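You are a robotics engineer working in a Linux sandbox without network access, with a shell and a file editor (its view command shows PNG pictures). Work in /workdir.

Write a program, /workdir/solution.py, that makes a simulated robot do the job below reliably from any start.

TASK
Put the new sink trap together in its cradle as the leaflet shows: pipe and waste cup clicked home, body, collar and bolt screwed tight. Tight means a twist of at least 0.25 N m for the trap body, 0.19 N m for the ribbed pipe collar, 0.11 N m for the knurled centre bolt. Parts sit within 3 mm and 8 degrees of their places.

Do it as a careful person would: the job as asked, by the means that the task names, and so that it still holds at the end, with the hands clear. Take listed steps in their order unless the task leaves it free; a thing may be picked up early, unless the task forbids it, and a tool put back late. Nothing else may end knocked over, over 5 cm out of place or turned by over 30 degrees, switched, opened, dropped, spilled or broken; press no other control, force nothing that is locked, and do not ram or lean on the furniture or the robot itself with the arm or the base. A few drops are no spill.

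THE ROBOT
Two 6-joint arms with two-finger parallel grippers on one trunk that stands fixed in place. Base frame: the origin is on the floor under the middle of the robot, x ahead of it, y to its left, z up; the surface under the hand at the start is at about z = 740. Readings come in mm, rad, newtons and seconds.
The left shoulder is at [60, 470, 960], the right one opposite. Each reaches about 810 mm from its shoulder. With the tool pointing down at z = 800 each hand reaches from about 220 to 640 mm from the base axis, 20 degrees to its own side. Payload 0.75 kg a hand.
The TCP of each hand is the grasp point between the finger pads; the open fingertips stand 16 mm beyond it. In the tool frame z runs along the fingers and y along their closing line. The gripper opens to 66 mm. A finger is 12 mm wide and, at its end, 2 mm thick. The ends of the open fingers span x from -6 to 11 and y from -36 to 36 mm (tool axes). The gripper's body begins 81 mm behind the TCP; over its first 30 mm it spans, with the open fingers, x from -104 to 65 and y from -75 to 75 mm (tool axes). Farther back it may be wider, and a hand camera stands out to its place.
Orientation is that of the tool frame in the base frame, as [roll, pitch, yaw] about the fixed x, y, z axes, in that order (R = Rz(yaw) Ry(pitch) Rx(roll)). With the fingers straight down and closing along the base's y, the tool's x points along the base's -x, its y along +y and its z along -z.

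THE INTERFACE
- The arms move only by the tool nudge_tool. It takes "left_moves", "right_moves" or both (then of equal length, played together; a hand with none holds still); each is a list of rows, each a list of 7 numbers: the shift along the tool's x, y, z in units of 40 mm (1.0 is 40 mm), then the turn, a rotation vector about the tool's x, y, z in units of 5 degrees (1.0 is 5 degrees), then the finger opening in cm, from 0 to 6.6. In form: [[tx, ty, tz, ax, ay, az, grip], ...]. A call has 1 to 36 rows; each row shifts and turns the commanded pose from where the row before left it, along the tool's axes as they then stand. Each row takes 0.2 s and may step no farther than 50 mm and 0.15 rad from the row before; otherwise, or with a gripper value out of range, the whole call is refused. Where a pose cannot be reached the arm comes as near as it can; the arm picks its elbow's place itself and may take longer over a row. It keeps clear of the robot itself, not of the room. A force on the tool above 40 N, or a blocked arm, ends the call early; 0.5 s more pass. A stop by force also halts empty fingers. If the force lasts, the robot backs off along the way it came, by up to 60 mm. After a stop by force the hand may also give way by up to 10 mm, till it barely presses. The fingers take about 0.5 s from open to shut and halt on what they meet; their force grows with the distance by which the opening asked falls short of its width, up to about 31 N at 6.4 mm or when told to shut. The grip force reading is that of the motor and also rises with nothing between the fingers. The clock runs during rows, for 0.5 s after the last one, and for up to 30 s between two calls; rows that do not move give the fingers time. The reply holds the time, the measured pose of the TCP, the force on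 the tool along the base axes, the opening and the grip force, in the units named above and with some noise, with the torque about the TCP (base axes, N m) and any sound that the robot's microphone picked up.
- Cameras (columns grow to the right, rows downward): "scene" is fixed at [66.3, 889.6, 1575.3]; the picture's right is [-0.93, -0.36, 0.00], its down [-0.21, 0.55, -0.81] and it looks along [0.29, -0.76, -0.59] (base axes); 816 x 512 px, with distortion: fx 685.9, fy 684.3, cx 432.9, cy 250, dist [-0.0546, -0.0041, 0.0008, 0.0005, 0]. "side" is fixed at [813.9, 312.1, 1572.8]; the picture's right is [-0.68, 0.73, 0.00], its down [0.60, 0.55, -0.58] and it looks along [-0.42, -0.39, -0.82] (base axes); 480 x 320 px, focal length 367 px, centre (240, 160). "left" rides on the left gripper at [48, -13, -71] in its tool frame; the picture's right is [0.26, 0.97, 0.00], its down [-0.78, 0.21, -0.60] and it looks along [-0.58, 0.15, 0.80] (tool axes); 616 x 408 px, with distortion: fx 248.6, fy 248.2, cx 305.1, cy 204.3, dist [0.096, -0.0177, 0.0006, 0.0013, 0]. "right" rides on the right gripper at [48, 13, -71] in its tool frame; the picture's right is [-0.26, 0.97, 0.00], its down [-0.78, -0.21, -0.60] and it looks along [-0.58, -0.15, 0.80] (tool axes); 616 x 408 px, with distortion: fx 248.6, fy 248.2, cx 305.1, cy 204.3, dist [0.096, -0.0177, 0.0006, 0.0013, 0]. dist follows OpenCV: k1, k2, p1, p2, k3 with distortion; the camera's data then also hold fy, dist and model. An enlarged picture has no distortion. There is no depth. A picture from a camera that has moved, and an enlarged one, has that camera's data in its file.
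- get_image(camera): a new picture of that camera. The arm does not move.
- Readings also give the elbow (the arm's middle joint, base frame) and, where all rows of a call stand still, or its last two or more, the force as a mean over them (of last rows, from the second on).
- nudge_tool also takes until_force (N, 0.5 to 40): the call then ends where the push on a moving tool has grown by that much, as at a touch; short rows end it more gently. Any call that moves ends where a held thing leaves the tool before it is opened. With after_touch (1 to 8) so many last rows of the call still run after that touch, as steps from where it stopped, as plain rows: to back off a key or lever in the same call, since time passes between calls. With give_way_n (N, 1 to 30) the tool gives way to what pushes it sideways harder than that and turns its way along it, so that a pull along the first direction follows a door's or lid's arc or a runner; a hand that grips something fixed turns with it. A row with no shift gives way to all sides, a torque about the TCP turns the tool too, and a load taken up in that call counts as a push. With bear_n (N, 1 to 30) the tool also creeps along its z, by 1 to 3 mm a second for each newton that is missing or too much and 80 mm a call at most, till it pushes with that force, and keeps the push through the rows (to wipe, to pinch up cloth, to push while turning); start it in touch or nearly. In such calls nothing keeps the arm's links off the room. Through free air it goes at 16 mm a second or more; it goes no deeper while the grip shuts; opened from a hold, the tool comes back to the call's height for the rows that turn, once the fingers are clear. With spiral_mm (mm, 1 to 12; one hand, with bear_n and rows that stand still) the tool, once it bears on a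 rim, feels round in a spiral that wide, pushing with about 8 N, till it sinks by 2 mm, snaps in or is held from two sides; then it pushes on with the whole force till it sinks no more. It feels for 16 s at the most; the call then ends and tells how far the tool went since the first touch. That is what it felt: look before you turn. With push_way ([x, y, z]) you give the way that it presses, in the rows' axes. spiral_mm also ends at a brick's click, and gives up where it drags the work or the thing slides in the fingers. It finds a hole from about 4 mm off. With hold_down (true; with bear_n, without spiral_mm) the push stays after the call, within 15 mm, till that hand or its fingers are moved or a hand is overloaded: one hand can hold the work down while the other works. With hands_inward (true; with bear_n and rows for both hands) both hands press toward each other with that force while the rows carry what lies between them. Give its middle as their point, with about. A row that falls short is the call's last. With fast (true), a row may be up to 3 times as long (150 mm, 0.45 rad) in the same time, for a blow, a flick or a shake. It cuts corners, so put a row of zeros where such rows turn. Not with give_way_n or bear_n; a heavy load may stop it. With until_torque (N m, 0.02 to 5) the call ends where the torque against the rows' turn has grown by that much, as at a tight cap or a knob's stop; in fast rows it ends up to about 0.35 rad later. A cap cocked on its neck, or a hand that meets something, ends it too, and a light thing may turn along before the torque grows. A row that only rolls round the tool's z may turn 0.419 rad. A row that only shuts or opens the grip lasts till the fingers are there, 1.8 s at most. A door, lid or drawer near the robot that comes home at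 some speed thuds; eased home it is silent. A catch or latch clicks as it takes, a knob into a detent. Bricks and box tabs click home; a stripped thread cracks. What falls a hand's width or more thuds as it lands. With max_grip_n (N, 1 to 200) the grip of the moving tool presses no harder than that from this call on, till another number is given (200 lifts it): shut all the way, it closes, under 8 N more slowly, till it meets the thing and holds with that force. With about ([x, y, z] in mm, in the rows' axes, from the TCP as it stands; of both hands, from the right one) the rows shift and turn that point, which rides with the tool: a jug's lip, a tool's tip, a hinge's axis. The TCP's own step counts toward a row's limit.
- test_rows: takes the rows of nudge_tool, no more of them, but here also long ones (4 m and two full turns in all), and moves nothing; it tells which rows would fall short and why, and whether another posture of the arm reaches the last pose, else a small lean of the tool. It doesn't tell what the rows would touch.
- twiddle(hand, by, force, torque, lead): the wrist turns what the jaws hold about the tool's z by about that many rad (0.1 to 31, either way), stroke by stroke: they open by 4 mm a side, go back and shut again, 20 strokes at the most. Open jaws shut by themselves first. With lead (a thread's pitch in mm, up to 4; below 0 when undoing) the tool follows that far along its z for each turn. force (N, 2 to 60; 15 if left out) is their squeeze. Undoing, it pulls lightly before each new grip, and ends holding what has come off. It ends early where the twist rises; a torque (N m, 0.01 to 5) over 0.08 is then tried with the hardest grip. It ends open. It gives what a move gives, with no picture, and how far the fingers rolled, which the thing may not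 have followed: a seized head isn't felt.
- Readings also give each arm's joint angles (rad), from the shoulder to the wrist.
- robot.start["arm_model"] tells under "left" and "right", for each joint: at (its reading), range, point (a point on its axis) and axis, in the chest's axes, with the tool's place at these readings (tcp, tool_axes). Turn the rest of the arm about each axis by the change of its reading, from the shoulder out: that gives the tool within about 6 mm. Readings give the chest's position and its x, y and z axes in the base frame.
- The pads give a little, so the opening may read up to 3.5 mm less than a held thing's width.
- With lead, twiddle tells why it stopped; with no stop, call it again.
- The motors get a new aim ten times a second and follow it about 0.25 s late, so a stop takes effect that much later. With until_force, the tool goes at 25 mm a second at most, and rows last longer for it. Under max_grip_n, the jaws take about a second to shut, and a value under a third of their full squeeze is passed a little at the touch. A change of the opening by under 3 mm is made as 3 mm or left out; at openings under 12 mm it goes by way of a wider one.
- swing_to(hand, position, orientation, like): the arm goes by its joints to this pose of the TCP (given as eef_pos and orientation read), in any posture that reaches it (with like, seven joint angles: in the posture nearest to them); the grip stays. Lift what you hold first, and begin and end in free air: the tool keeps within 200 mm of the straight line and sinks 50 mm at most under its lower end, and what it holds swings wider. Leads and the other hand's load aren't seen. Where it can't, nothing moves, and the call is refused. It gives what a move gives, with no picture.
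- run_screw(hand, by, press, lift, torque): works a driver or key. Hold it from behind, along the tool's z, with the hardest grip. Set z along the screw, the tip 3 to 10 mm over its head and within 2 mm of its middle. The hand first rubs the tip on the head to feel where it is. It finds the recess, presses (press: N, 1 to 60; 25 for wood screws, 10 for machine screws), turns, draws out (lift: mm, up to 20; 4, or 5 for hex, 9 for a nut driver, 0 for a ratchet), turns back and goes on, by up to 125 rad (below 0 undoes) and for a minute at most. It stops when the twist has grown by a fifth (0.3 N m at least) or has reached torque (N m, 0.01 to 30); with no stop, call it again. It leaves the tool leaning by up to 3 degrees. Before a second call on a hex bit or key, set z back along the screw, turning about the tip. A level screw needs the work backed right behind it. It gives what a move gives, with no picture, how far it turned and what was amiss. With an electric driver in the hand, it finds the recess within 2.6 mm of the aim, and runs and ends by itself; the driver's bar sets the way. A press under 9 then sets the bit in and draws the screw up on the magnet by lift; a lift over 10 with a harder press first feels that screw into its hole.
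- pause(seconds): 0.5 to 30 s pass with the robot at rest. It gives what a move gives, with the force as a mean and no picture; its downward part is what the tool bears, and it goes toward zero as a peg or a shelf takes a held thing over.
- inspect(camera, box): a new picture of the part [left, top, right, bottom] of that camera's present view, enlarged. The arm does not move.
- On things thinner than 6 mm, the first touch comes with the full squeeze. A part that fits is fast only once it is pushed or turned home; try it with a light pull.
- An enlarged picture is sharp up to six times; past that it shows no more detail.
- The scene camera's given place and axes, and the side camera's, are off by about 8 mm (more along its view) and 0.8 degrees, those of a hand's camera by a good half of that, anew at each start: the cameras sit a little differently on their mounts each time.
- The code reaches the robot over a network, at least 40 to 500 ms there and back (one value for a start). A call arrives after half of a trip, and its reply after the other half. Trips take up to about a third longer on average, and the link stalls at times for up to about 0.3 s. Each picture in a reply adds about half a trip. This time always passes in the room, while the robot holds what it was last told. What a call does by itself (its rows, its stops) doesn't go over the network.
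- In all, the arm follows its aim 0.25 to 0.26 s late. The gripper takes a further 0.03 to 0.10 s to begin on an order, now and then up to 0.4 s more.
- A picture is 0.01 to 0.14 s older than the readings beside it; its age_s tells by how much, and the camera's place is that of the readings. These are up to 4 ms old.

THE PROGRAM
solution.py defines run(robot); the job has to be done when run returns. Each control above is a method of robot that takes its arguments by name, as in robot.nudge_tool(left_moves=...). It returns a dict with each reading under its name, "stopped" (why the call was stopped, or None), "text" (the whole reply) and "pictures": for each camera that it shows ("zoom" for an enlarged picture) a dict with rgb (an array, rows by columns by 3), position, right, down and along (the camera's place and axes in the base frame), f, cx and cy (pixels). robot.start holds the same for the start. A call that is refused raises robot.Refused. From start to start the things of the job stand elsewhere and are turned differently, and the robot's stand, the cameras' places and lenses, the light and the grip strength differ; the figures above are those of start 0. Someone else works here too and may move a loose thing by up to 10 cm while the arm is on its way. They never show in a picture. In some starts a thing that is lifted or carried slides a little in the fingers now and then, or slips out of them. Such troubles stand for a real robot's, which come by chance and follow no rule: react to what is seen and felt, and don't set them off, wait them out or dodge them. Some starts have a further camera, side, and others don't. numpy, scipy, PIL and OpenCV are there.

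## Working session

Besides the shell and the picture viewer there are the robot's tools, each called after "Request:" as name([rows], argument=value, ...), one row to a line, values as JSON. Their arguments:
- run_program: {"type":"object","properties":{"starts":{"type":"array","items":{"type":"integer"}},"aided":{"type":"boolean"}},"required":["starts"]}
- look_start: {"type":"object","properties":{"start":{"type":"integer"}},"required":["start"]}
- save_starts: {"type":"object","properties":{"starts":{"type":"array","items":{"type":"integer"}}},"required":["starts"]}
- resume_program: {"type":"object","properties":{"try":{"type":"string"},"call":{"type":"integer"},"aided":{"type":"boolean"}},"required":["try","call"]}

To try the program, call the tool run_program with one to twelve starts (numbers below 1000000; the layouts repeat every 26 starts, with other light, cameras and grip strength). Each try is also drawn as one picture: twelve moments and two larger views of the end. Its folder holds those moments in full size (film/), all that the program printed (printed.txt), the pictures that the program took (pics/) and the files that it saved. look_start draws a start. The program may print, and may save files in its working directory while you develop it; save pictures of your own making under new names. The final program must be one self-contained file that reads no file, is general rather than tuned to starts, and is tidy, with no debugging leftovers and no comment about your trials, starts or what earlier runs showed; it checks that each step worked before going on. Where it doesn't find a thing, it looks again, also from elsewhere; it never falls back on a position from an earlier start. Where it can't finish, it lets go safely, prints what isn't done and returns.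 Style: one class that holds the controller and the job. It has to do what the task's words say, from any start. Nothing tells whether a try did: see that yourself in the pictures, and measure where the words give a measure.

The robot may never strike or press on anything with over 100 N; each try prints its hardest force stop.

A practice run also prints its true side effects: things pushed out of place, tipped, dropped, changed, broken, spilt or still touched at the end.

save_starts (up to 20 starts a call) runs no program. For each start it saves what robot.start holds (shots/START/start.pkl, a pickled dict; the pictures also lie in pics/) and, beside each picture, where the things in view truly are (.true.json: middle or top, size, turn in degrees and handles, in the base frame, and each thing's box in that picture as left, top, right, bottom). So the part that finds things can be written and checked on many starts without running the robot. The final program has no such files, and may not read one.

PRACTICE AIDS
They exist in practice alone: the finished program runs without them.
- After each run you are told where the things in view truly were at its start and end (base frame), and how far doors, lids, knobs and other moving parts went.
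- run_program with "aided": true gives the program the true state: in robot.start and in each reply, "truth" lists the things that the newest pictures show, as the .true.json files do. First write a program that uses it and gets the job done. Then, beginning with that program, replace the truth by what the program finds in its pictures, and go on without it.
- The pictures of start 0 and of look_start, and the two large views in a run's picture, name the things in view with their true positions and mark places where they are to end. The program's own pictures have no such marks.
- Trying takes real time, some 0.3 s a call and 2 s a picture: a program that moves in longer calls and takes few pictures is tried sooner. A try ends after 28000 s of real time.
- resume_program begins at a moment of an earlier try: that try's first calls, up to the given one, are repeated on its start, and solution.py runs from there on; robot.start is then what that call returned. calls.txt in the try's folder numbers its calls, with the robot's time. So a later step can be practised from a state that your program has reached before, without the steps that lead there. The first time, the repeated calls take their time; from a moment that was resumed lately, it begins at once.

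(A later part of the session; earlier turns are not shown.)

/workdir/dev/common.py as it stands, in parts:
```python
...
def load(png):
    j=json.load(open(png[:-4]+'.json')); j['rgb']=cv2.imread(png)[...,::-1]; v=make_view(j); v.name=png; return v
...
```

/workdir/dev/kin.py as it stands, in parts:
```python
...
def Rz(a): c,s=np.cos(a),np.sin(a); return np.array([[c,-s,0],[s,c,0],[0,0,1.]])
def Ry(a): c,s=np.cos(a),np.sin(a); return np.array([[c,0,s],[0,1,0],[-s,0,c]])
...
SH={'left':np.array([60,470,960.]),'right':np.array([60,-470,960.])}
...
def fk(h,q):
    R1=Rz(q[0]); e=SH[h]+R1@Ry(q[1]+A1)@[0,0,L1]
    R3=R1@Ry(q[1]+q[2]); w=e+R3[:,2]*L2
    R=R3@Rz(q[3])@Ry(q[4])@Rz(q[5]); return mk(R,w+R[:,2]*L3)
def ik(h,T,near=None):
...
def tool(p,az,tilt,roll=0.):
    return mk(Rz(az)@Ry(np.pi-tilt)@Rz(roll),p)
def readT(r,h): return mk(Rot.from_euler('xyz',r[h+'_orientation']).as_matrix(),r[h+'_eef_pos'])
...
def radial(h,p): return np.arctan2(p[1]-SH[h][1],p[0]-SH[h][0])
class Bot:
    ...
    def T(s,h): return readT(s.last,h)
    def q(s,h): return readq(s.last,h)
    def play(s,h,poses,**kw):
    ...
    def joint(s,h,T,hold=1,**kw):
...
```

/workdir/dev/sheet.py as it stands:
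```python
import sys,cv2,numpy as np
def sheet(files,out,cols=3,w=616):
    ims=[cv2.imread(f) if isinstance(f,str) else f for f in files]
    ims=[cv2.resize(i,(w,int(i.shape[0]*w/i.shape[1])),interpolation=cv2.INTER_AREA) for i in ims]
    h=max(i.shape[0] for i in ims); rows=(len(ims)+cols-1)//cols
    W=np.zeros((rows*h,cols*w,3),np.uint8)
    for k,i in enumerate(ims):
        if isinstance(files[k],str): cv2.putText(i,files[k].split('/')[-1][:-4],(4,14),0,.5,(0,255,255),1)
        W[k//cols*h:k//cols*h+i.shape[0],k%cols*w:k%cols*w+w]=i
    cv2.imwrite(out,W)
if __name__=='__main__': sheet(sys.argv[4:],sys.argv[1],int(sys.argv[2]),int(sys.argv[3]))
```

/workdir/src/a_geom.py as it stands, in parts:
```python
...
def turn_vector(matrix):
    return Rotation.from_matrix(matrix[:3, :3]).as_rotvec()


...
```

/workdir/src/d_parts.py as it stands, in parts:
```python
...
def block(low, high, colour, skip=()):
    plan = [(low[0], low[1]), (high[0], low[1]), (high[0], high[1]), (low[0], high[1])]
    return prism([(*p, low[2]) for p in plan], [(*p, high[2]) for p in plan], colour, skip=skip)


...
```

View /workdir/pics/leaflet.png

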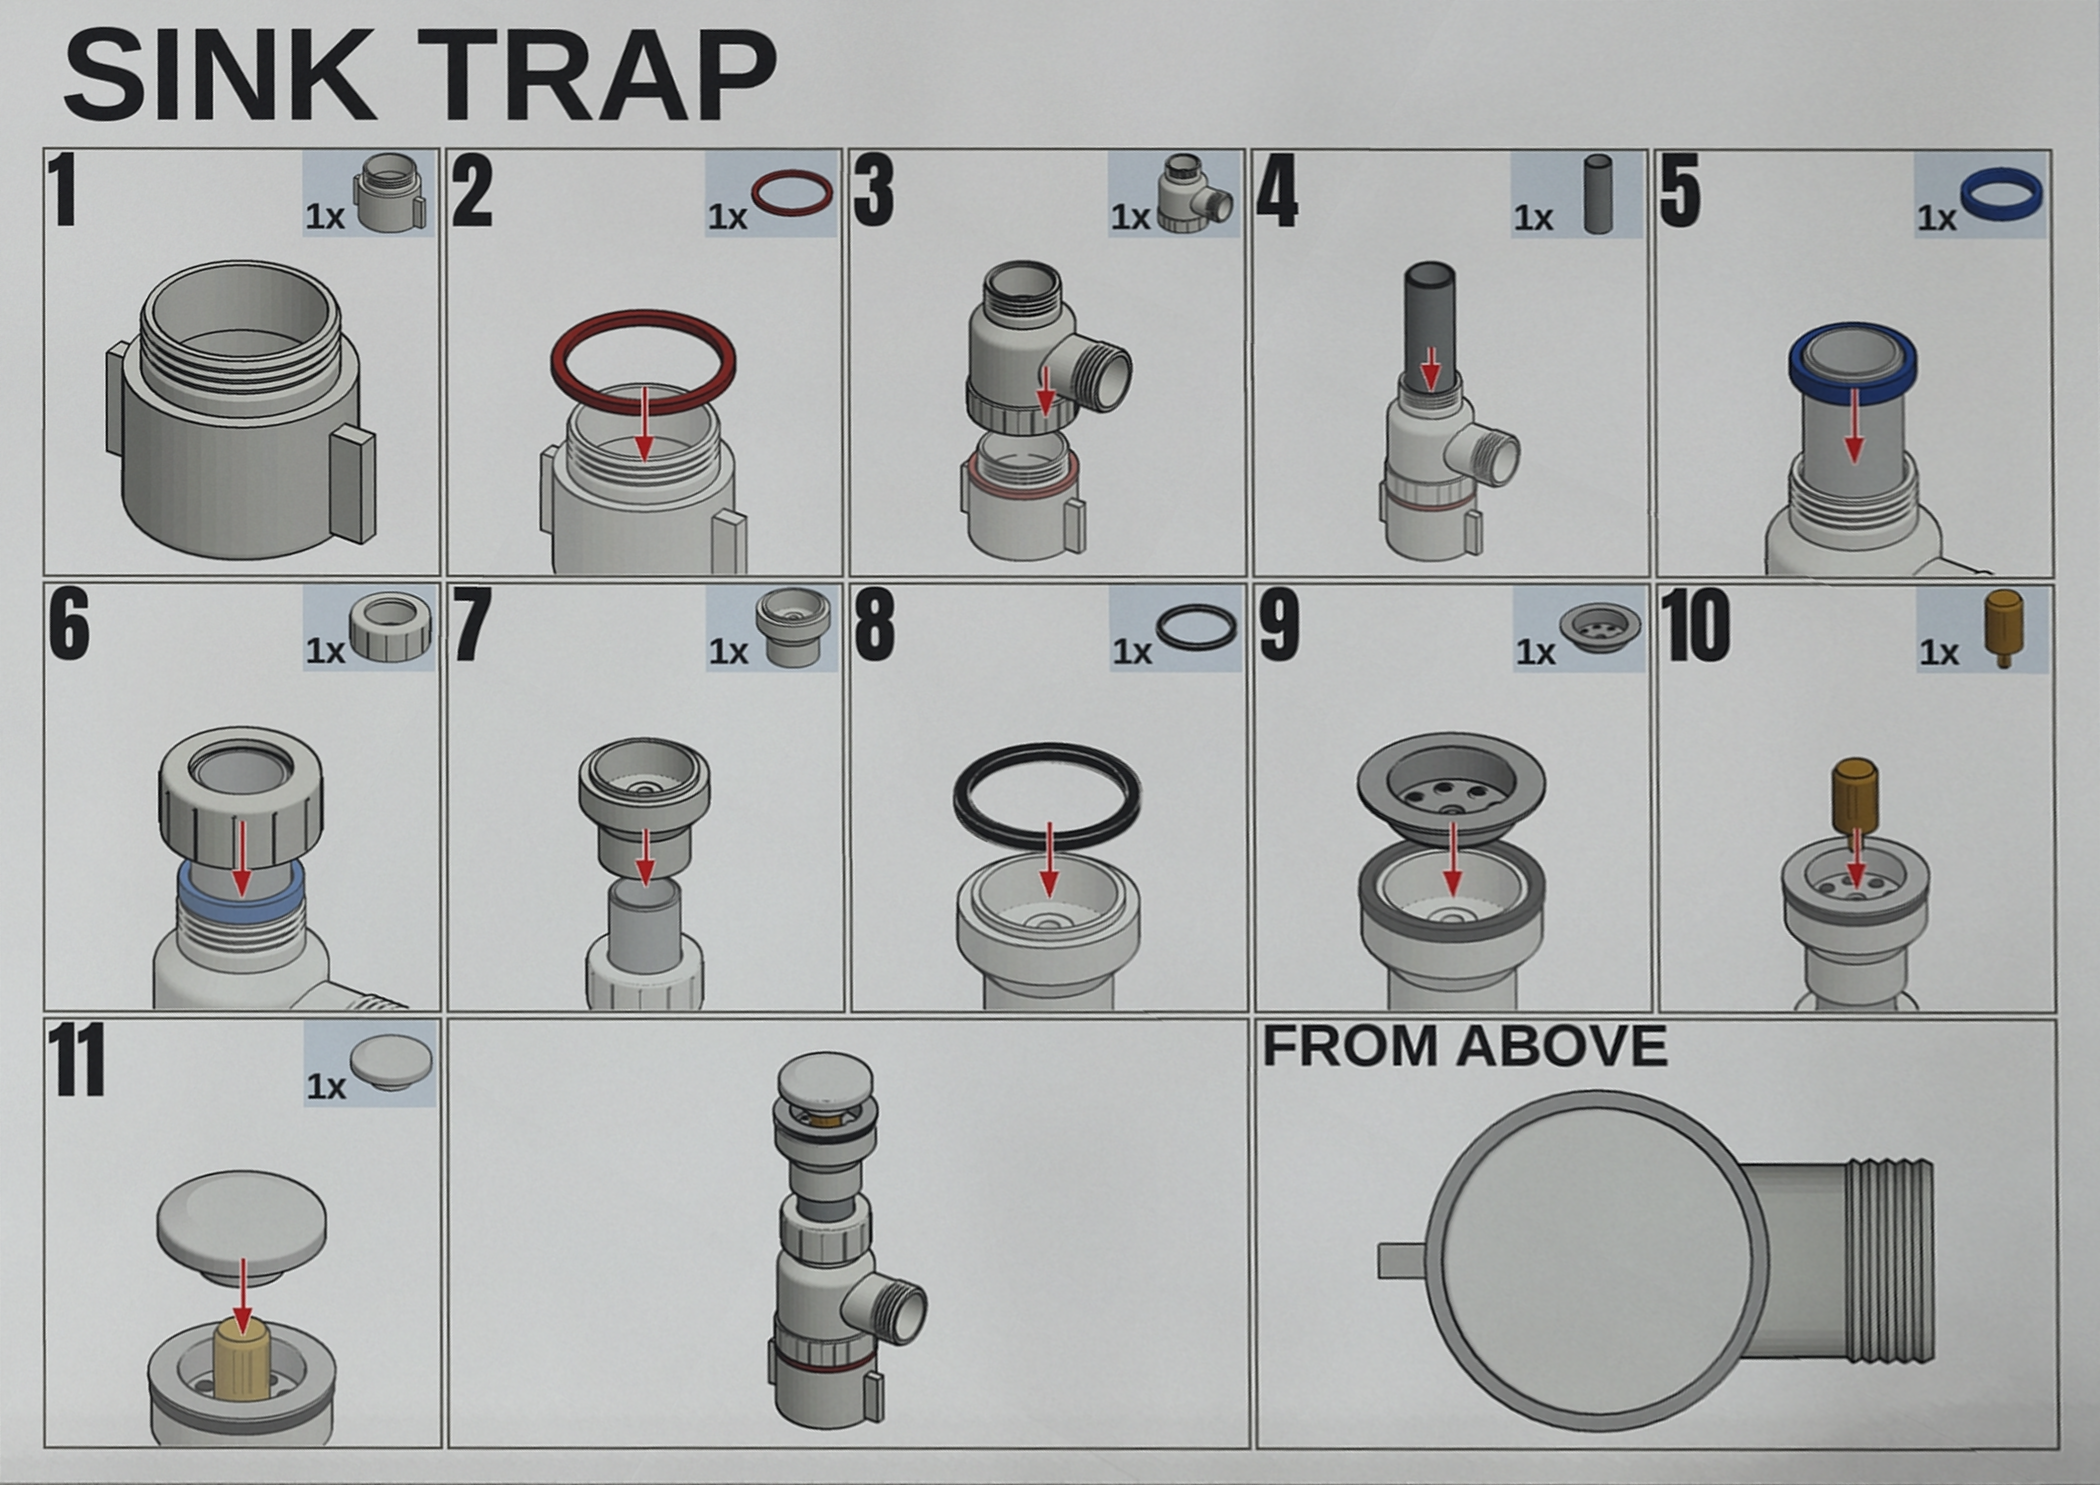

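View /workdir/start0/pics/000_scene.png

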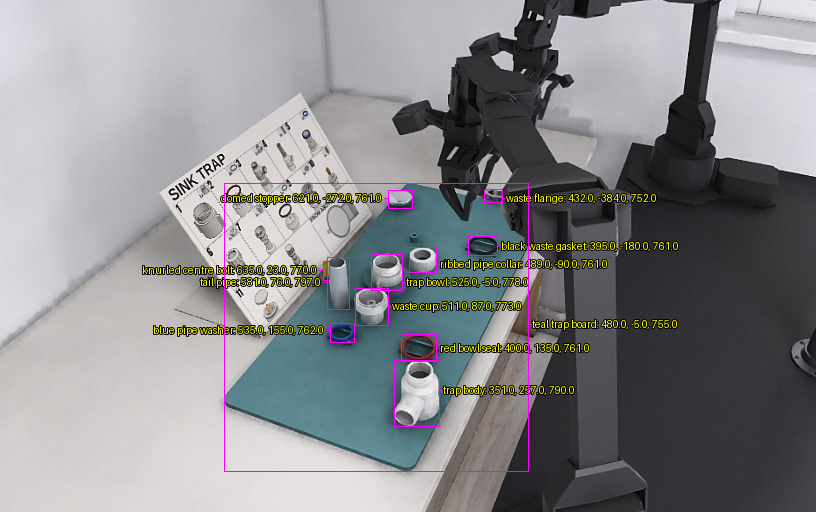

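```bash
cd /workdir; cat dev/t_kin0.py; cat solution.py; ls shots/0 shots/0/pics; cat shots/0/pics/*scene.true.json | head -c 3500
```

```text
from common import *
import kin
NM={'red bowl seal':'seal','blue pipe washer':'washer','black waste gasket':'gasket','trap bowl':'bowl','trap body':'body','tail pipe':'pipe','ribbed pipe collar':'collar','waste cup':'cup','waste flange':'flange','knurled centre bolt':'bolt','domed stopper':'stopper'}
def true_pose(t):
    n=NM[t['name']]; T=pose([*t['centre'][:2],750 if t['foot_top_z'][0]==750 else 759],turn(Z*t['yaw']*DEG))
    return T@pose((-14.5,0,0)) if n=='body' else T
def world(tr):
    S=[]
    for t in tr.values():
        if t['name'] in NM and t['tilt']==0: S+=placed(SHAPES[NM[t['name']]],true_pose(t))
    B=pose([*tr['trap bowl']['centre'][:2],750])
    return S+placed(BOARD+CRADLE,B)
def long_fingers(gap):
    def section(side, z, x0, x1, y0, y1):
        return [(x, side * (gap / 2 + y), z) for x, y in ((x0, y0), (x1, y0), (x1, y1), (x0, y1))]
    return [prism(section(side, -66, -31, 27, 7, 38), section(side, 16.5, -2.4, 8.6, 0, 2.3), BLACK) for side in (1, -1)]
if __name__=='__main__':
  ims=[]
  for d in sorted(glob.glob('/workdir/runs/00[89]_*')+glob.glob('/workdir/runs/01[01]_*')):
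    s=int(d.split('start')[1]); st,out=pickle.load(open(d+'/data.pkl','rb')); tr=truth(s); res=[]
    for h in CAMN:
        v=make_view(st['pictures'][h]); v.pose=CAMN[h]
        r=fit(fingers(66.1),np.eye(4),[v],freedom(4.5,.3,.3),centre=CAMN[h][:3,3]); mount=inverse(r.pose)@CAMN[h]
        E=np.eye(4)
        for o in out:
            if o['h']!=h: continue
            for t in o['truth'] or []: tr[t['name']]=t
            W=world(tr); v=make_view(o['pic']); Tr=v.given@inverse(CAMN[h]); v.pose=Tr@E@mount; tool=Tr@E
            oth=placed(long_fingers(66),tool); c=tool[:3,3]
            r=max((fit(W,moved(np.eye(4),k,c),[v],freedom(7,2,2),centre=c,others=oth) for k in (np.zeros(6),*(np.random.randn(3,6)*[4,4,4,.03,.03,.03]))),key=lambda r:r.score)
            true=inverse(r.pose)@tool
            if r.score>.5: E=inverse(Tr)@true
            q=kin.readq(o['reply'],h); e=inverse(Tr)@true
            res.append(dict(s=s,h=h,q=q,read=Tr,true=true,score=r.score,cmd=o['cmd'],reply=o['reply'],mount=mount,spread=r.spread))
            if s==1: print(s,h,q,'%.2f'%r.score,true[:3,3]-Tr[:3,3],turn_vector(e)/DEG)
            if len(res) in (3,30) and len(ims)<6: ims.append(draw(v,[placed(W,r.pose)],oth))
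    pickle.dump(res,open(f'kin_{s}.pkl','wb')); print(s,np.array([r['score'] for r in res]))
  sheet(ims,'/workdir/pics/a.png',3,616)
import sys; sys.path.insert(0,'/workdir/dev')
from kin import *
import json,pickle
def run(robot):
    b=Bot(robot); rng=np.random.default_rng(1); out=[]
    B=[t for t in robot.start['truth'] if t['name']=='teal trap board'][0]['centre']
    b.joint('right',tool([300,-400,1050],0,.1))
    for h in ('left','right'):
        s=1 if h=='left' else -1
        n=0
        while n<22:
            P=np.array([rng.uniform(330,540),B[1]+s*rng.uniform(-40,260),rng.uniform(900,980)])
            az=radial(h,P)+rng.uniform(-1.2,1.2); T=tool(P,az,rng.uniform(0,.75),0)
            q=ik(h,T)
            if q is None or q[2]<.5 or q[4]<.25 or abs(q[3])>1.6: continue
            C=T@CAM[h]; d=C[:3,2]*.8+T[:3,2]*.5; g=C[:3,3]+d*(750-C[2,3])/d[2]
            if not(abs(g[0]-B[0])<190 and abs(g[1]-B[1])<300): continue
            n+=1
            r=b.joint(h,T,hold=3); p=robot.get_image(camera=h)
            out.append(dict(h=h,cmd=b.cmd[h],reply={k:v for k,v in r.items() if k!='pictures'},pic=p['pictures'][h],truth=p.get('truth')))
        b.joint(h,tool([300,400*s,1050],0,.1))
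    pickle.dump((robot.start,out),open('data.pkl','wb'))
shots/0:
pics
start.pkl

shots/0/pics:
000_left.json
000_left.png
000_left.true.json
000_right.json
000_right.png
000_right.true.json
000_scene.json
000_scene.png
000_scene.true.json
000_side.json
000_side.png
000_side.true.json
{"time_s": 0.0, "things": [{"name": "red bowl seal", "centre": [400.0, 135.0, 761.0], "size": [59.0, 59.0, 4.0], "yaw": -90.0, "tilt": 0, "foot_top_z": [759.0, 763.0], "box": [401, 334, 436, 361]}, {"name": "blue pipe washer", "centre": [535.0, 155.0, 762.0], "size": [40.0, 40.0, 7.0], "yaw": -90.0, "tilt": 0, "foot_top_z": [759.0, 766.0], "box": [330, 323, 354, 342]}, {"name": "black waste gasket", "centre": [395.0, -180.0, 761.0], "size": [59.0, 59.0, 5.0], "yaw": -90.0, "tilt": 0, "foot_top_z": [759.0, 764.0], "box": [468, 236, 497, 255]}, {"name": "waste flange", "centre": [432.0, -384.0, 752.0], "size": [60.0, 60.0, 14.0], "yaw": 83.0, "tilt": 16, "foot_top_z": [736.0, 768.0], "box": [484, 189, 502, 202]}, {"name": "domed stopper", "centre": [621.0, -272.0, 761.0], "size": [54.0, 54.0, 22.0], "yaw": 25.0, "tilt": 0, "foot_top_z": [750.0, 772.0], "box": [388, 190, 412, 208]}, {"name": "trap body", "centre": [351.0, 257.0, 790.0], "size": [88.0, 59.0, 80.0], "yaw": 91.0, "tilt": 0, "foot_top_z": [750.0, 830.0], "box": [394, 360, 439, 426]}, {"name": "tail pipe", "centre": [581.0, 76.0, 797.0], "size": [32.0, 32.0, 95.0], "yaw": -137.0, "tilt": 0, "foot_top_z": [750.0, 845.0], "box": [327, 257, 349, 309]}, {"name": "ribbed pipe collar", "centre": [489.0, -90.0, 761.0], "size": [52.0, 52.0, 23.0], "yaw": -108.0, "tilt": 0, "foot_top_z": [750.0, 773.0], "box": [409, 247, 436, 272]}, {"name": "waste cup", "centre": [511.0, 87.0, 773.0], "size": [58.0, 58.0, 47.0], "yaw": -76.0, "tilt": 0, "foot_top_z":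 [750.0, 797.0], "box": [355, 288, 388, 325]}, {"name": "knurled centre bolt", "centre": [635.0, 23.0, 770.0], "size": [18.0, 18.0, 40.0], "yaw": -77.0, "tilt": 0, "foot_top_z": [750.0, 790.0], "box": [323, 261, 329, 280]}, {"name": "trap bowl", "centre": [525.0, -5.0, 778.0], "size": [76.0, 58.0, 56.0], "yaw": -90.0, "tilt": 0, "foot_top_z": [750.0, 806.0], "box": [371, 254, 402, 290]}, {"name": "teal trap board", "centre": [480.0, -5.0, 755.0], "size": [720.0, 330.0, 30.0], "yaw": -90.0, "tilt": 0, "foot_top_z": [740.0, 770.0], "box": [224, 183, 528, 471]}]}
```

```bash
cd /workdir/dev; cat > t_kin1.py <<'E'
from common import *
import kin
from scipy.optimize import least_squares
def axes(h,q):
    R1=kin.Rz(q[0]); o=kin.SH[h]; e=o+R1@kin.Ry(q[1]+kin.A1)@[0,0,kin.L1]
    R3=R1@kin.Ry(q[1]+q[2]); w=e+R3[:,2]*kin.L2; R4=R3@kin.Rz(q[3]); R5=R4@kin.Ry(q[4])
    return [(Z,o),(R1[:,1],o),(R1[:,1],e),(R3[:,2],w),(R4[:,1],w),(R5[:,2],w)],e,w,R5[:,2]
def jac(h,q,p):
    A,e,w,z=axes(h,q); return np.array([np.r_[np.cross(a,p-o),a] for a,o in A]).T
def grav(h,q):
    A,e,w,z=axes(h,q); o=kin.SH[h]
    ms=[(0.8,(o+e)/2,1),(0.75,(e+w)/2,3),(0.85,w+z*90,5)]
    return np.array([sum(np.cross(c-A[j][1],[0,0,-9.81*m])@A[j][0] for m,c,k in ms if j<=k)/1000 for j in range(6)])
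for s in (1,5,10,15):
    D=pickle.load(open(f'kin_{s}.pkl','rb'))
    for h in ('left','right'):
        d=[r for r in D if r['h']==h and r['score']>.5]
        print(s,h,len(d))
        y=[];J=[];G=[];Tt=[];Bb=[]
        for r in d:
            p=r['read'][:3,3]; q=r['q']
            y.append(np.r_[r['true'][:3,3]-p,turn_vector(r['true'][:3,:3]@r['read'][:3,:3].T)])
            j=jac(h,q,p); J.append(j); G.append(j*grav(h,q)); R=r['read'][:3,:3]
            Tt.append(np.block([[R,np.zeros((3,3))],[np.zeros((3,3)),R]]))
            Bb.append(np.array([np.r_[a,0,0,0] for a in np.eye(3)]+[np.r_[np.cross(a,p-kin.SH[h]),a] for a in np.eye(3)]).T)
        y=np.array(y);J=np.array(J);G=np.array(G);Tt=np.array(Tt);Bb=np.array(Bb); W=np.array([1,1,1,200,200,200])
        def go(name,A,prior):
            M=(A*W[:,None]).reshape(-1,A.shape[2])*prior; b=(y*W).ravel(); w=np.ones(len(b))
            for it in range(8):
                x=np.linalg.solve(M.T@(M*w[:,None])+np.eye(M.shape[1])*.5,M.T@(w*b)); res=(b-M@x); w=1/(1+(res/1.5)**2)
            res=res.reshape(-1,6); x=x*prior
            print('  %-14s'%name,'med',np.median(np.abs(res),0)*1.48/W*[1,1,1,57.3,57.3,57.3],x*np.where(prior<.5,57.3,1))
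        go('joint',J,np.ones(6)*.05)
        go('joint+grav',np.concatenate([J,G[:,:,1:5]],2),np.r_[np.ones(6)*.05,np.ones(4)*.02])
        go('j+g+tool',np.concatenate([J,G[:,:,1:5],Tt[:,:,:5]],2),np.r_[np.ones(6)*.05,np.ones(4)*.02,3,3,3,.02,.02])
        go('j+g+base',np.concatenate([J,G[:,:,1:5],Bb[:,:,:5]],2),np.r_[np.ones(6)*.05,np.ones(4)*.02,3,3,3,.02,.02])
E
python t_kin1.py
```

```text
1 left 22
  joint          med [0.63 0.41 0.51 0.2  0.15 0.05] [ 0.53  0.34 -0.56 -0.94  1.27  1.94]
  joint+grav     med [0.43 0.39 0.29 0.13 0.14 0.08] [ 0.54  0.63 -0.6  -0.96  1.28  1.94 -0.04 -0.01  0.44  0.28]
  j+g+tool       med [0.48 0.37 0.34 0.07 0.08 0.05] [ 0.53  0.57 -0.71 -0.93  1.16  1.94 -0.04  0.05  0.    0.03  0.03 -0.01 -0.05  0.04  0.19]
  j+g+base       med [0.34 0.28 0.33 0.1  0.11 0.06] [ 0.3   0.39 -0.26 -1.    1.19  1.73 -0.03 -0.04  0.41  0.06  2.06  1.23  0.45  0.13  0.03]
1 right 22
  joint          med [1.22 0.64 0.73 0.47 0.26 0.18] [-1.16 -0.81  1.34  3.48 -1.45  0.82]
  joint+grav     med [0.99 0.79 0.51 0.35 0.14 0.25] [-1.14 -1.22 -0.16  3.4  -1.43  0.84  0.04  0.46 -0.97 -1.19]
  j+g+tool       med [1.01 0.48 0.64 0.07 0.12 0.03] [-1.18 -0.94  0.44  3.45 -0.64  0.86  0.04  0.07  0.31 -0.19  1.4   0.34  1.3   0.15 -0.59]
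  j+g+base       med [0.17 0.32 0.39 0.21 0.14 0.06] [-1.24  0.91 -0.32  3.49 -0.84  0.79 -0.    0.05 -0.54 -0.17 -4.1  -3.28 -2.1   0.66 -0.78]
5 left 22
  joint          med [0.7  0.43 0.42 0.59 0.23 0.17] [-0.85 -0.1   0.05  1.73 -0.53 -0.87]
  joint+grav     med [0.56 0.59 0.29 0.39 0.19 0.32] [-0.83  0.11 -0.63  1.73 -0.48 -0.81 -0.03  0.21 -0.84 -0.98]
  j+g+tool       med [0.53 0.4  0.26 0.08 0.06 0.04] [-0.77  0.27 -0.18  1.58 -0.07 -0.73 -0.03 -0.01  0.26 -0.3   0.09 -0.34  0.38 -0.18 -0.54]
  j+g+base       med [0.45 0.31 0.44 0.19 0.12 0.09] [-0.53 -0.2  -0.88  1.76 -0.05 -0.57 -0.01  0.13 -0.8  -0.59 -2.76 -1.33 -3.36 -0.01  0.15]
5 right 16
  joint          med [1.22 0.53 0.66 0.29 0.14 0.12] [ 1.48  0.99 -0.96 -4.43  0.51  0.74]
  joint+grav     med [1.1  0.51 0.41 0.28 0.19 0.11] [ 1.47  1.15 -0.35 -4.41  0.54  0.73 -0.02 -0.19  0.22  0.11]
  j+g+tool       med [1.17 0.43 0.43 0.13 0.11 0.05] [ 1.39  1.12  0.1  -4.19  0.47  0.55 -0.01 -0.3  -0.03  0.11 -0.1   0.15 -0.55  0.32  0.1 ]
  j+g+base       med [0.2  0.16 0.3  0.1  0.14 0.05] [ 1.05  0.95 -0.52 -3.85  0.46  0.18 -0.03  0.02  0.08  0.11 -0.14  3.22 -0.24 -0.31 -0.46]
10 left 22
  joint          med [0.76 1.32 1.19 0.34 0.34 0.17] [ 0.99  0.69 -1.16 -1.41  2.41  4.56]
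  joint+grav     med [0.81 1.31 0.63 0.34 0.25 0.14] [ 0.98  1.42 -1.05 -1.41  2.37  4.54 -0.1  -0.06  0.32  0.8 ]
  j+g+tool       med [0.44 1.68 0.48 0.18 0.15 0.05] [ 0.9   1.4  -1.35 -1.12  2.18  4.28 -0.1   0.09 -0.17  0.05 -0.29  0.07 -0.67  0.57  0.06]
  j+g+base       med [0.36 0.25 0.43 0.08 0.13 0.07] [ 0.11  0.05 -0.21 -1.06  2.08  3.58 -0.02  0.03  0.45  0.04  7.55  2.83 -0.46 -0.27  0.19]
10 right 22
  joint          med [0.62 0.47 0.99 0.38 0.36 0.15] [ 0.94  0.    0.56 -2.26 -1.23 -0.48]
  joint+grav     med [0.64 0.89 0.94 0.29 0.27 0.19] [ 0.96 -0.19  0.25 -2.37 -1.2  -0.48  0.02  0.11 -1.02 -0.67]
  j+g+tool       med [0.57 0.45 0.95 0.1  0.1  0.05] [ 0.9   0.08  0.85 -2.23 -0.68 -0.52  0.02 -0.2   0.1   0.01  0.28  0.4   0.06  0.28 -0.45]
  j+g+base       med [0.43 0.47 0.33 0.15 0.22 0.07] [ 0.49  1.27 -0.14 -1.93 -0.75 -0.95 -0.01  0.05 -0.56 -0.35 -3.28  1.32 -1.92  0.55 -1.05]
15 left 22
  joint          med [0.84 0.85 1.29 0.1  0.09 0.12] [-0.55  0.55 -0.47  2.12  0.35 -4.63]
  joint+grav     med [0.69 0.66 0.93 0.15 0.09 0.09] [-0.55  0.72 -0.05  2.14  0.28 -4.64 -0.02 -0.11 -0.48  0.3 ]
  j+g+tool       med [0.74 0.58 0.9  0.13 0.09 0.08] [-0.55  0.69 -0.02  2.11  0.26 -4.62 -0.02 -0.13 -0.69  0.25  0.22  0.11  0.   -0.08  0.08]
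  j+g+base       med [0.24 0.26 0.34 0.06 0.09 0.09] [-0.55  0.54  0.23  1.74  0.21 -4.56 -0.01  0.01 -0.09 -0.22  2.57 -1.44 -0.57 -0.02 -0.63]
15 right 22
  joint          med [1.07 2.14 2.16 0.11 0.14 0.14] [-0.05  1.99 -2.66 -2.61  4.35 -2.34]
  joint+grav     med [0.55 2.24 0.83 0.16 0.21 0.13] [-0.07  2.92 -1.34 -2.58  4.25 -2.37 -0.12 -0.39 -0.25  0.92]
  j+g+tool       med [0.68 1.57 0.92 0.15 0.16 0.03] [ 0.06  3.14 -0.85 -2.53  3.57 -2.32 -0.13 -0.36 -0.03  0.71 -2.26 -0.82 -3.52  0.02  0.06]
  j+g+base       med [0.29 0.28 0.36 0.08 0.09 0.07] [ 0.55  0.9  -0.41 -2.24  3.61 -1.9  -0.05 -0.01 -0.01  0.01  9.79  1.66 -0.5  -0.34 -0.22]
```

```bash
cd /workdir/dev; cat > t_kin2.py <<'E'
from common import *
import kin
exec(open('t_kin1.py').read().split('for s in (1,5')[0])
for s in (1,5,10,15):
    D=pickle.load(open(f'kin_{s}.pkl','rb'))
    for h in ('left','right'):
        d=[r for r in D if r['h']==h]
        E=[];Tq=[];G=[];Dq=[];prev=None
        for r in d:
            rep=r['reply']; q=r['q']; T=kin.readT(rep,h); qr=kin.ik(h,T,q); qc=kin.ik(h,r['cmd'],q)
            J=jac(h,q,T[:3,3]); J[:3]/=1000
            tau=J.T@np.r_[rep[h+'_contact_force'],rep[h+'_ft_torque']]
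            E.append(qc-qr); Tq.append(tau); G.append(grav(h,q)); Dq.append(q-prev if prev is not None else q*0); prev=q
        E,Tq,G,Dq=map(np.array,(E,Tq,G,Dq))
        print(s,h)
        for j in range(6):
            A=np.c_[Tq[:,j],G[:,j],np.ones(len(E))]; x=np.linalg.lstsq(A,E[:,j],rcond=None)[0]
            B=np.c_[np.sign(Dq[1:,j]),G[1:,j],np.ones(len(E)-1)]; y=np.linalg.lstsq(B,E[1:,j],rcond=None)[0]
            print('  j',j,'sd err mrad %.1f'%(E[:,j].std()*1e3),'tau sd %.2f'%Tq[:,j].std(),'fit',x*1e3,'res %.1f'%((E[:,j]-A@x).std()*1e3),'| sign fit',y*1e3,'res %.1f'%((E[1:,j]-B@y).std()*1e3))
print(rep['text'])
E
python t_kin2.py
```

```text
1 left
  j 0 sd err mrad 4.9 tau sd 0.32 fit [ 1.32  0.   -1.52] res 4.9 | sign fit [ 3.01  0.   -0.69] res 4.1
  j 1 sd err mrad 15.8 tau sd 0.46 fit [  4.66   4.16 -37.  ] res 14.3 | sign fit [19.19 -5.23 25.76] res 3.8
  j 2 sd err mrad 8.4 tau sd 1.38 fit [-2.77 -0.63  5.41] res 7.5 | sign fit [ 4.41  1.49 -2.47] res 7.5
  j 3 sd err mrad 5.4 tau sd 0.15 fit [ 9.08 -8.54  7.68] res 5.1 | sign fit [2.39 0.23 6.61] res 5.0
  j 4 sd err mrad 4.8 tau sd 0.88 fit [-0.33  9.63 -3.63] res 4.8 | sign fit [ 1.86 13.36 -3.97] res 4.5
  j 5 sd err mrad 8.8 tau sd 0.03 fit [-30.2   0.   -4.2] res 8.7 | sign fit [ 6.71  0.   -5.67] res 6.0
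1 right
  j 0 sd err mrad 4.1 tau sd 0.28 fit [-5.39  0.   -1.6 ] res 3.8 | sign fit [ 3.69  0.   -0.75] res 2.0
  j 1 sd err mrad 18.3 tau sd 0.62 fit [15.45 -4.04 18.4 ] res 15.8 | sign fit [16.87 -4.29 22.04] res 8.7
  j 2 sd err mrad 8.8 tau sd 1.55 fit [ -2.64   6.27 -20.3 ] res 7.8 | sign fit [  4.16   5.83 -18.37] res 6.7
  j 3 sd err mrad 4.0 tau sd 0.12 fit [  0.41 -12.01   0.38] res 3.7 | sign fit [ 1.92 -2.18  0.89] res 3.5
  j 4 sd err mrad 4.9 tau sd 1.15 fit [-1.33 -3.89 -3.2 ] res 4.6 | sign fit [-0.1  -6.14 -3.31] res 4.9
  j 5 sd err mrad 5.3 tau sd 0.02 fit [28.22  0.   -2.4 ] res 5.3 | sign fit [ 4.2  -0.   -1.73] res 3.1
5 left
  j 0 sd err mrad 3.0 tau sd 0.47 fit [-1.52  0.    0.13] res 2.9 | sign fit [2.49 0.   0.12] res 1.6
  j 1 sd err mrad 16.7 tau sd 0.50 fit [ -4.11   9.29 -71.47] res 13.4 | sign fit [20.84 -4.82 26.73] res 2.1
  j 2 sd err mrad 8.1 tau sd 1.54 fit [ -2.5  -10.87  40.41] res 6.1 | sign fit [ 5.77 -2.78 10.65] res 5.5
  j 3 sd err mrad 4.8 tau sd 0.12 fit [2.28 1.29 3.12] res 4.7 | sign fit [2.24 8.34 2.66] res 4.5
  j 4 sd err mrad 5.2 tau sd 1.06 fit [-0.25 -2.23 -0.67] res 5.2 | sign fit [ 1.66 -3.55 -0.31] res 5.0
  j 5 sd err mrad 3.9 tau sd 0.02 fit [-60.61   0.     1.05] res 3.6 | sign fit [1.79 0.   0.36] res 3.5
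5 right
  j 0 sd err mrad 2.6 tau sd 0.27 fit [ 1.18  0.   -1.23] res 2.6 | sign fit [ 1.8   0.   -0.68] res 2.0
  j 1 sd err mrad 15.3 tau sd 0.50 fit [ 18.42   0.51 -12.77] res 11.7 | sign fit [16.59 -2.83 15.7 ] res 6.5
  j 2 sd err mrad 8.8 tau sd 1.47 fit [ -2.76 -16.15  53.45] res 6.4 | sign fit [  4.77 -15.18  49.76] res 6.2
  j 3 sd err mrad 5.7 tau sd 0.11 fit [ 15.63 -10.97   2.65] res 5.3 | sign fit [ 1.29 -3.76  3.45] res 5.6
  j 4 sd err mrad 4.6 tau sd 1.02 fit [ 0.62 -5.83  1.26] res 4.6 | sign fit [2.48 4.04 0.22] res 4.1
  j 5 sd err mrad 5.0 tau sd 0.02 fit [-74.21   0.    -0.85] res 4.8 | sign fit [ 2.22  0.   -0.66] res 4.7
10 left
  j 0 sd err mrad 4.2 tau sd 0.33 fit [-3.96  0.    4.27] res 4.0 | sign fit [3.32 0.   4.07] res 2.8
  j 1 sd err mrad 16.7 tau sd 0.32 fit [  6.25   8.75 -63.65] res 12.9 | sign fit [17.16 -2.12  6.3 ] res 5.6
  j 2 sd err mrad 8.7 tau sd 1.15 fit [ -6.54   6.07 -20.64] res 5.3 | sign fit [  6.74   4.18 -15.  ] res 5.7
  j 3 sd err mrad 6.8 tau sd 0.10 fit [-12.21  11.83 -13.17] res 6.5 | sign fit [  3.92  22.   -14.1 ] res 5.5
  j 4 sd err mrad 7.1 tau sd 0.78 fit [ -0.11 -30.28   2.8 ] res 6.6 | sign fit [  3.59 -20.48   1.05] res 5.8
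  j 5 sd err mrad 7.5 tau sd 0.03 fit [34.21  0.    8.25] res 7.4 | sign fit [3.73 0.   7.52] res 6.7
10 right
  j 0 sd err mrad 2.8 tau sd 0.38 fit [0.65 0.   1.81] res 2.8 | sign fit [1.77 0.   1.91] res 2.2
  j 1 sd err mrad 16.2 tau sd 0.68 fit [ -7.26   4.   -28.67] res 15.1 | sign fit [17.2  -1.83  7.71] res 5.1
  j 2 sd err mrad 11.2 tau sd 1.12 fit [ -6.28  21.52 -78.34] res 9.1 | sign fit [  8.55  21.92 -80.45] res 7.7
  j 3 sd err mrad 4.2 tau sd 0.13 fit [-4.01  0.04 -7.99] res 4.2 | sign fit [ 1.29  4.87 -7.35] res 3.9
  j 4 sd err mrad 8.2 tau sd 0.73 fit [ -0.38 -50.49   7.86] res 6.4 | sign fit [  4.72 -28.95   3.16] res 5.0
  j 5 sd err mrad 5.8 tau sd 0.02 fit [-14.41   0.     4.07] res 5.8 | sign fit [3.36 0.   4.67] res 4.9
15 left
  j 0 sd err mrad 3.6 tau sd 0.52 fit [-3.98  0.   -0.01] res 3.0 | sign fit [2.73 0.   0.19] res 2.5
  j 1 sd err mrad 16.0 tau sd 0.31 fit [ -5.89   8.16 -64.77] res 13.2 | sign fit [19.96 -5.25 28.23] res 5.8
  j 2 sd err mrad 10.9 tau sd 1.33 fit [-1.81 -7.71 32.58] res 10.4 | sign fit [  5.92  11.45 -37.86] res 9.8
  j 3 sd err mrad 5.1 tau sd 0.14 fit [ 3.65 -4.52  2.83] res 4.9 | sign fit [3.84 6.96 2.07] res 4.1
  j 4 sd err mrad 7.0 tau sd 0.95 fit [-0.73 19.51 -6.31] res 6.8 | sign fit [ 0.16  9.78 -4.4 ] res 6.7
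  j 5 sd err mrad 5.5 tau sd 0.02 fit [33.16  0.    0.6 ] res 5.4 | sign fit [ 4.43  0.   -0.4 ] res 3.5
15 right
  j 0 sd err mrad 2.8 tau sd 0.38 fit [2.11 0.   0.05] res 2.7 | sign fit [1.93 0.   0.63] res 2.2
  j 1 sd err mrad 17.7 tau sd 0.44 fit [31.37 -1.85  0.2 ] res 12.8 | sign fit [18.35 -3.09 14.88] res 7.1
  j 2 sd err mrad 12.7 tau sd 1.52 fit [ -4.56   4.18 -18.1 ] res 10.9 | sign fit [  8.     7.25 -29.34] res 10.7
  j 3 sd err mrad 6.0 tau sd 0.10 fit [-24.6  -18.12  -2.22] res 5.2 | sign fit [ 2.71  0.51 -2.01] res 5.5
  j 4 sd err mrad 7.9 tau sd 1.08 fit [  1.23 -14.06   2.22] res 7.7 | sign fit [3.81 3.5  0.86] res 6.8
  j 5 sd err mrad 6.9 tau sd 0.02 fit [-43.63  -0.     0.59] res 6.9 | sign fit [4.47 0.   1.18] res 5.6
t: 168.5
left_eef_pos: [297.0, 402.1, 1048.7]
left_orientation: [-3.128, 0.105, -3.138]
left_contact_force: [0.3, -0.5, 0.0]
left_mean force: [0.2, -0.12, 0.01]
left_ft_torque: [-0.01, 0.03, 0.02]
left_finger_gap: 66.0
left_grip_force: 0.1
left_joint angles: [0.293, -0.44, 0.0, 2.042, -0.017, 1.436, 0.297]
left_elbow: [-11.1, 491.0, 1257.1]
right_eef_pos: [409.4, -135.2, 948.1]
right_orientation: [-3.135, 0.291, -2.972]
right_contact_force: [-0.6, -1.5, 0.6]
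right_mean force: [-0.14, -0.14, -0.28]
right_ft_torque: [-0.03, 0.09, -0.01]
right_finger_gap: 66.0
right_grip_force: 0.2
right_joint angles: [0.84, 0.321, 0.0, 1.541, -0.211, 1.063, 0.754]
right_elbow: [161.0, -357.0, 1226.1]
right joints allow a turn about the tool's z of: [2.269, -3.665]
chest position: [0.0, 0.0, 960.1]
chest axes: [[1.0, 0.0, 0.0], [0.0, 1.0, 0.0], [0.0, 0.0, 1.0]]
```

```bash
cd /workdir; cat > solution.py <<'E'
import sys; sys.path.insert(0,'/workdir/dev')
from kin import *
import json,pickle
def run(robot):
    b=Bot(robot); out=[]; h='right'
    b.joint('left',tool([300,400,1050],0,.1))
    P=np.array([500,-60,930.]); T=tool(P,radial(h,P),.55)
    def rec(tag,r): out.append(dict(tag=tag,cmd=b.cmd[h].copy(),r={k:v for k,v in r.items() if k!='pictures'}))
    rec('go',b.joint(h,T,hold=0))
    for k in range(8): rec('creep',robot.pause(seconds=.5 if k<4 else 3))
    q0=ik(h,T,b.q(h))
    for j in range(6):
        st=[.002,.006,.003,.003,.003,.003][j]
        for k in list(range(1,7))+list(range(5,-7,-1))+list(range(-5,1)):
            q=q0.copy(); q[j]+=st*k; rec('j%d'%j,b.play(h,[fk(h,q)]))
    for j in (1,2):
      for d in (.06,-.06):
        q=q0.copy(); q[j]+=d; b.joint(h,fk(h,q)); rec('s%d'%j,b.joint(h,fk(h,q0),hold=0))
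        for k in range(5): rec('s%d'%j,robot.pause(seconds=[.5,.5,2,5,10][k]))
    # dither
    for d in (.06,-.06):
        q=q0.copy(); q[1]+=d; b.joint(h,fk(h,q)); rec('d',b.joint(h,fk(h,q0),hold=1))
        amp=np.array([.006,.03,.015,.006,.006,.006])
        rec('d',b.play(h,[fk(h,q0+amp*a) for a in (1,1,-.8,-.8,.6,.6,-.4,-.4,.2,.2,0,0)]))
    pickle.dump((robot.start,out),open('data.pkl','wb'))
E
```

```text
(no output)
```

Request:
run_program(starts=[0,15])

```text
start 0: the program ran to its end; ended at 236 s after 188 calls; force stops 0; side effects: none; picture: runs/009_start0/film.png
truly, at the start (base frame, mm): red bowl seal middle [400.0, 135.0, 761.0], turned -90.0 degrees; blue pipe washer middle [535.0, 155.0, 762.0], turned -90.0 degrees; black waste gasket middle [395.0, -180.0, 761.0], turned -90.0 degrees; waste flange middle [432.0, -384.0, 752.0], turned 83.0 degrees; domed stopper middle [621.0, -272.0, 761.0], turned 25.0 degrees; trap body middle [351.0, 257.0, 790.0], turned 91.0 degrees; tail pipe middle [581.0, 76.0, 797.0], turned -137.0 degrees; ribbed pipe collar middle [489.0, -90.0, 761.0], turned -108.0 degrees; waste cup middle [511.0, 87.0, 773.0], turned -76.0 degrees; knurled centre bolt middle [635.0, 23.0, 770.0], turned -77.0 degrees; trap bowl middle [525.0, -5.0, 778.0], turned -90.0 degrees; teal trap board middle [480.0, -5.0, 755.0], turned -90.0 degrees
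truly, at the end (base frame, mm): red bowl seal middle [400.0, 135.0, 761.0], turned -90.0 degrees; blue pipe washer middle [535.0, 155.0, 762.0], turned -90.0 degrees; black waste gasket middle [395.0, -180.0, 761.0], turned -90.0 degrees; waste flange middle [432.0, -384.0, 752.0], turned 83.0 degrees; domed stopper middle [621.0, -272.0, 761.0], turned 25.0 degrees; trap body middle [351.0, 257.0, 790.0], turned 91.0 degrees; tail pipe middle [581.0, 76.0, 797.0], turned -137.0 degrees; ribbed pipe collar middle [489.0, -90.0, 761.0], turned -108.0 degrees; waste cup middle [511.0, 87.0, 773.0], turned -76.0 degrees; knurled centre bolt middle [635.0, 23.0, 770.0], turned -77.0 degrees; trap bowl middle [525.0, -5.0, 778.0], turned -90.0 degrees; teal trap board middle [480.0, -5.0, 755.0], turned -90.0 degrees; leaflet middle [762.0, -7.0, 873.0], turned -91.0 degrees

start 15: the program ran to its end; ended at 270 s after 188 calls; force stops 0; side effects: none; picture: runs/009_start15/film.png
truly, at the start (base frame, mm): red bowl seal middle [400.0, 135.0, 761.0], turned -90.0 degrees; blue pipe washer middle [535.0, 155.0, 762.0], turned -90.0 degrees; black waste gasket middle [395.0, -180.0, 761.0], turned -90.0 degrees; waste flange middle [453.0, -337.0, 757.0], turned 38.0 degrees; domed stopper middle [608.0, -321.0, 761.0], turned 152.0 degrees; trap body middle [496.0, 321.0, 790.0], turned 54.0 degrees; tail pipe middle [613.0, 289.0, 797.0], turned 161.0 degrees; ribbed pipe collar middle [444.0, -57.0, 761.0], turned 131.0 degrees; waste cup middle [332.0, -78.0, 773.0], turned 144.0 degrees; knurled centre bolt middle [632.0, -114.0, 770.0], turned -2.0 degrees; teal trap board middle [480.0, -5.0, 755.0], turned -90.0 degrees; trap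 bowl middle [525.0, -5.0, 778.0], turned -90.0 degrees
truly, at the end (base frame, mm): red bowl seal middle [400.0, 135.0, 761.0], turned -90.0 degrees; blue pipe washer middle [535.0, 155.0, 762.0], turned -90.0 degrees; black waste gasket middle [395.0, -180.0, 761.0], turned -90.0 degrees; waste flange middle [453.0, -337.0, 757.0], turned 38.0 degrees; domed stopper middle [608.0, -321.0, 761.0], turned 152.0 degrees; trap body middle [496.0, 321.0, 790.0], turned 54.0 degrees; tail pipe middle [613.0, 289.0, 797.0], turned 161.0 degrees; ribbed pipe collar middle [444.0, -57.0, 761.0], turned 131.0 degrees; waste cup middle [332.0, -78.0, 773.0], turned 144.0 degrees; knurled centre bolt middle [632.0, -114.0, 770.0], turned -2.0 degrees; trap bowl middle [525.0, -5.0, 778.0], turned -90.0 degrees; teal trap board middle [480.0, -5.0, 755.0], turned -90.0 degrees; leaflet middle [812.0, -82.0, 873.0], turned -78.0 degrees
```

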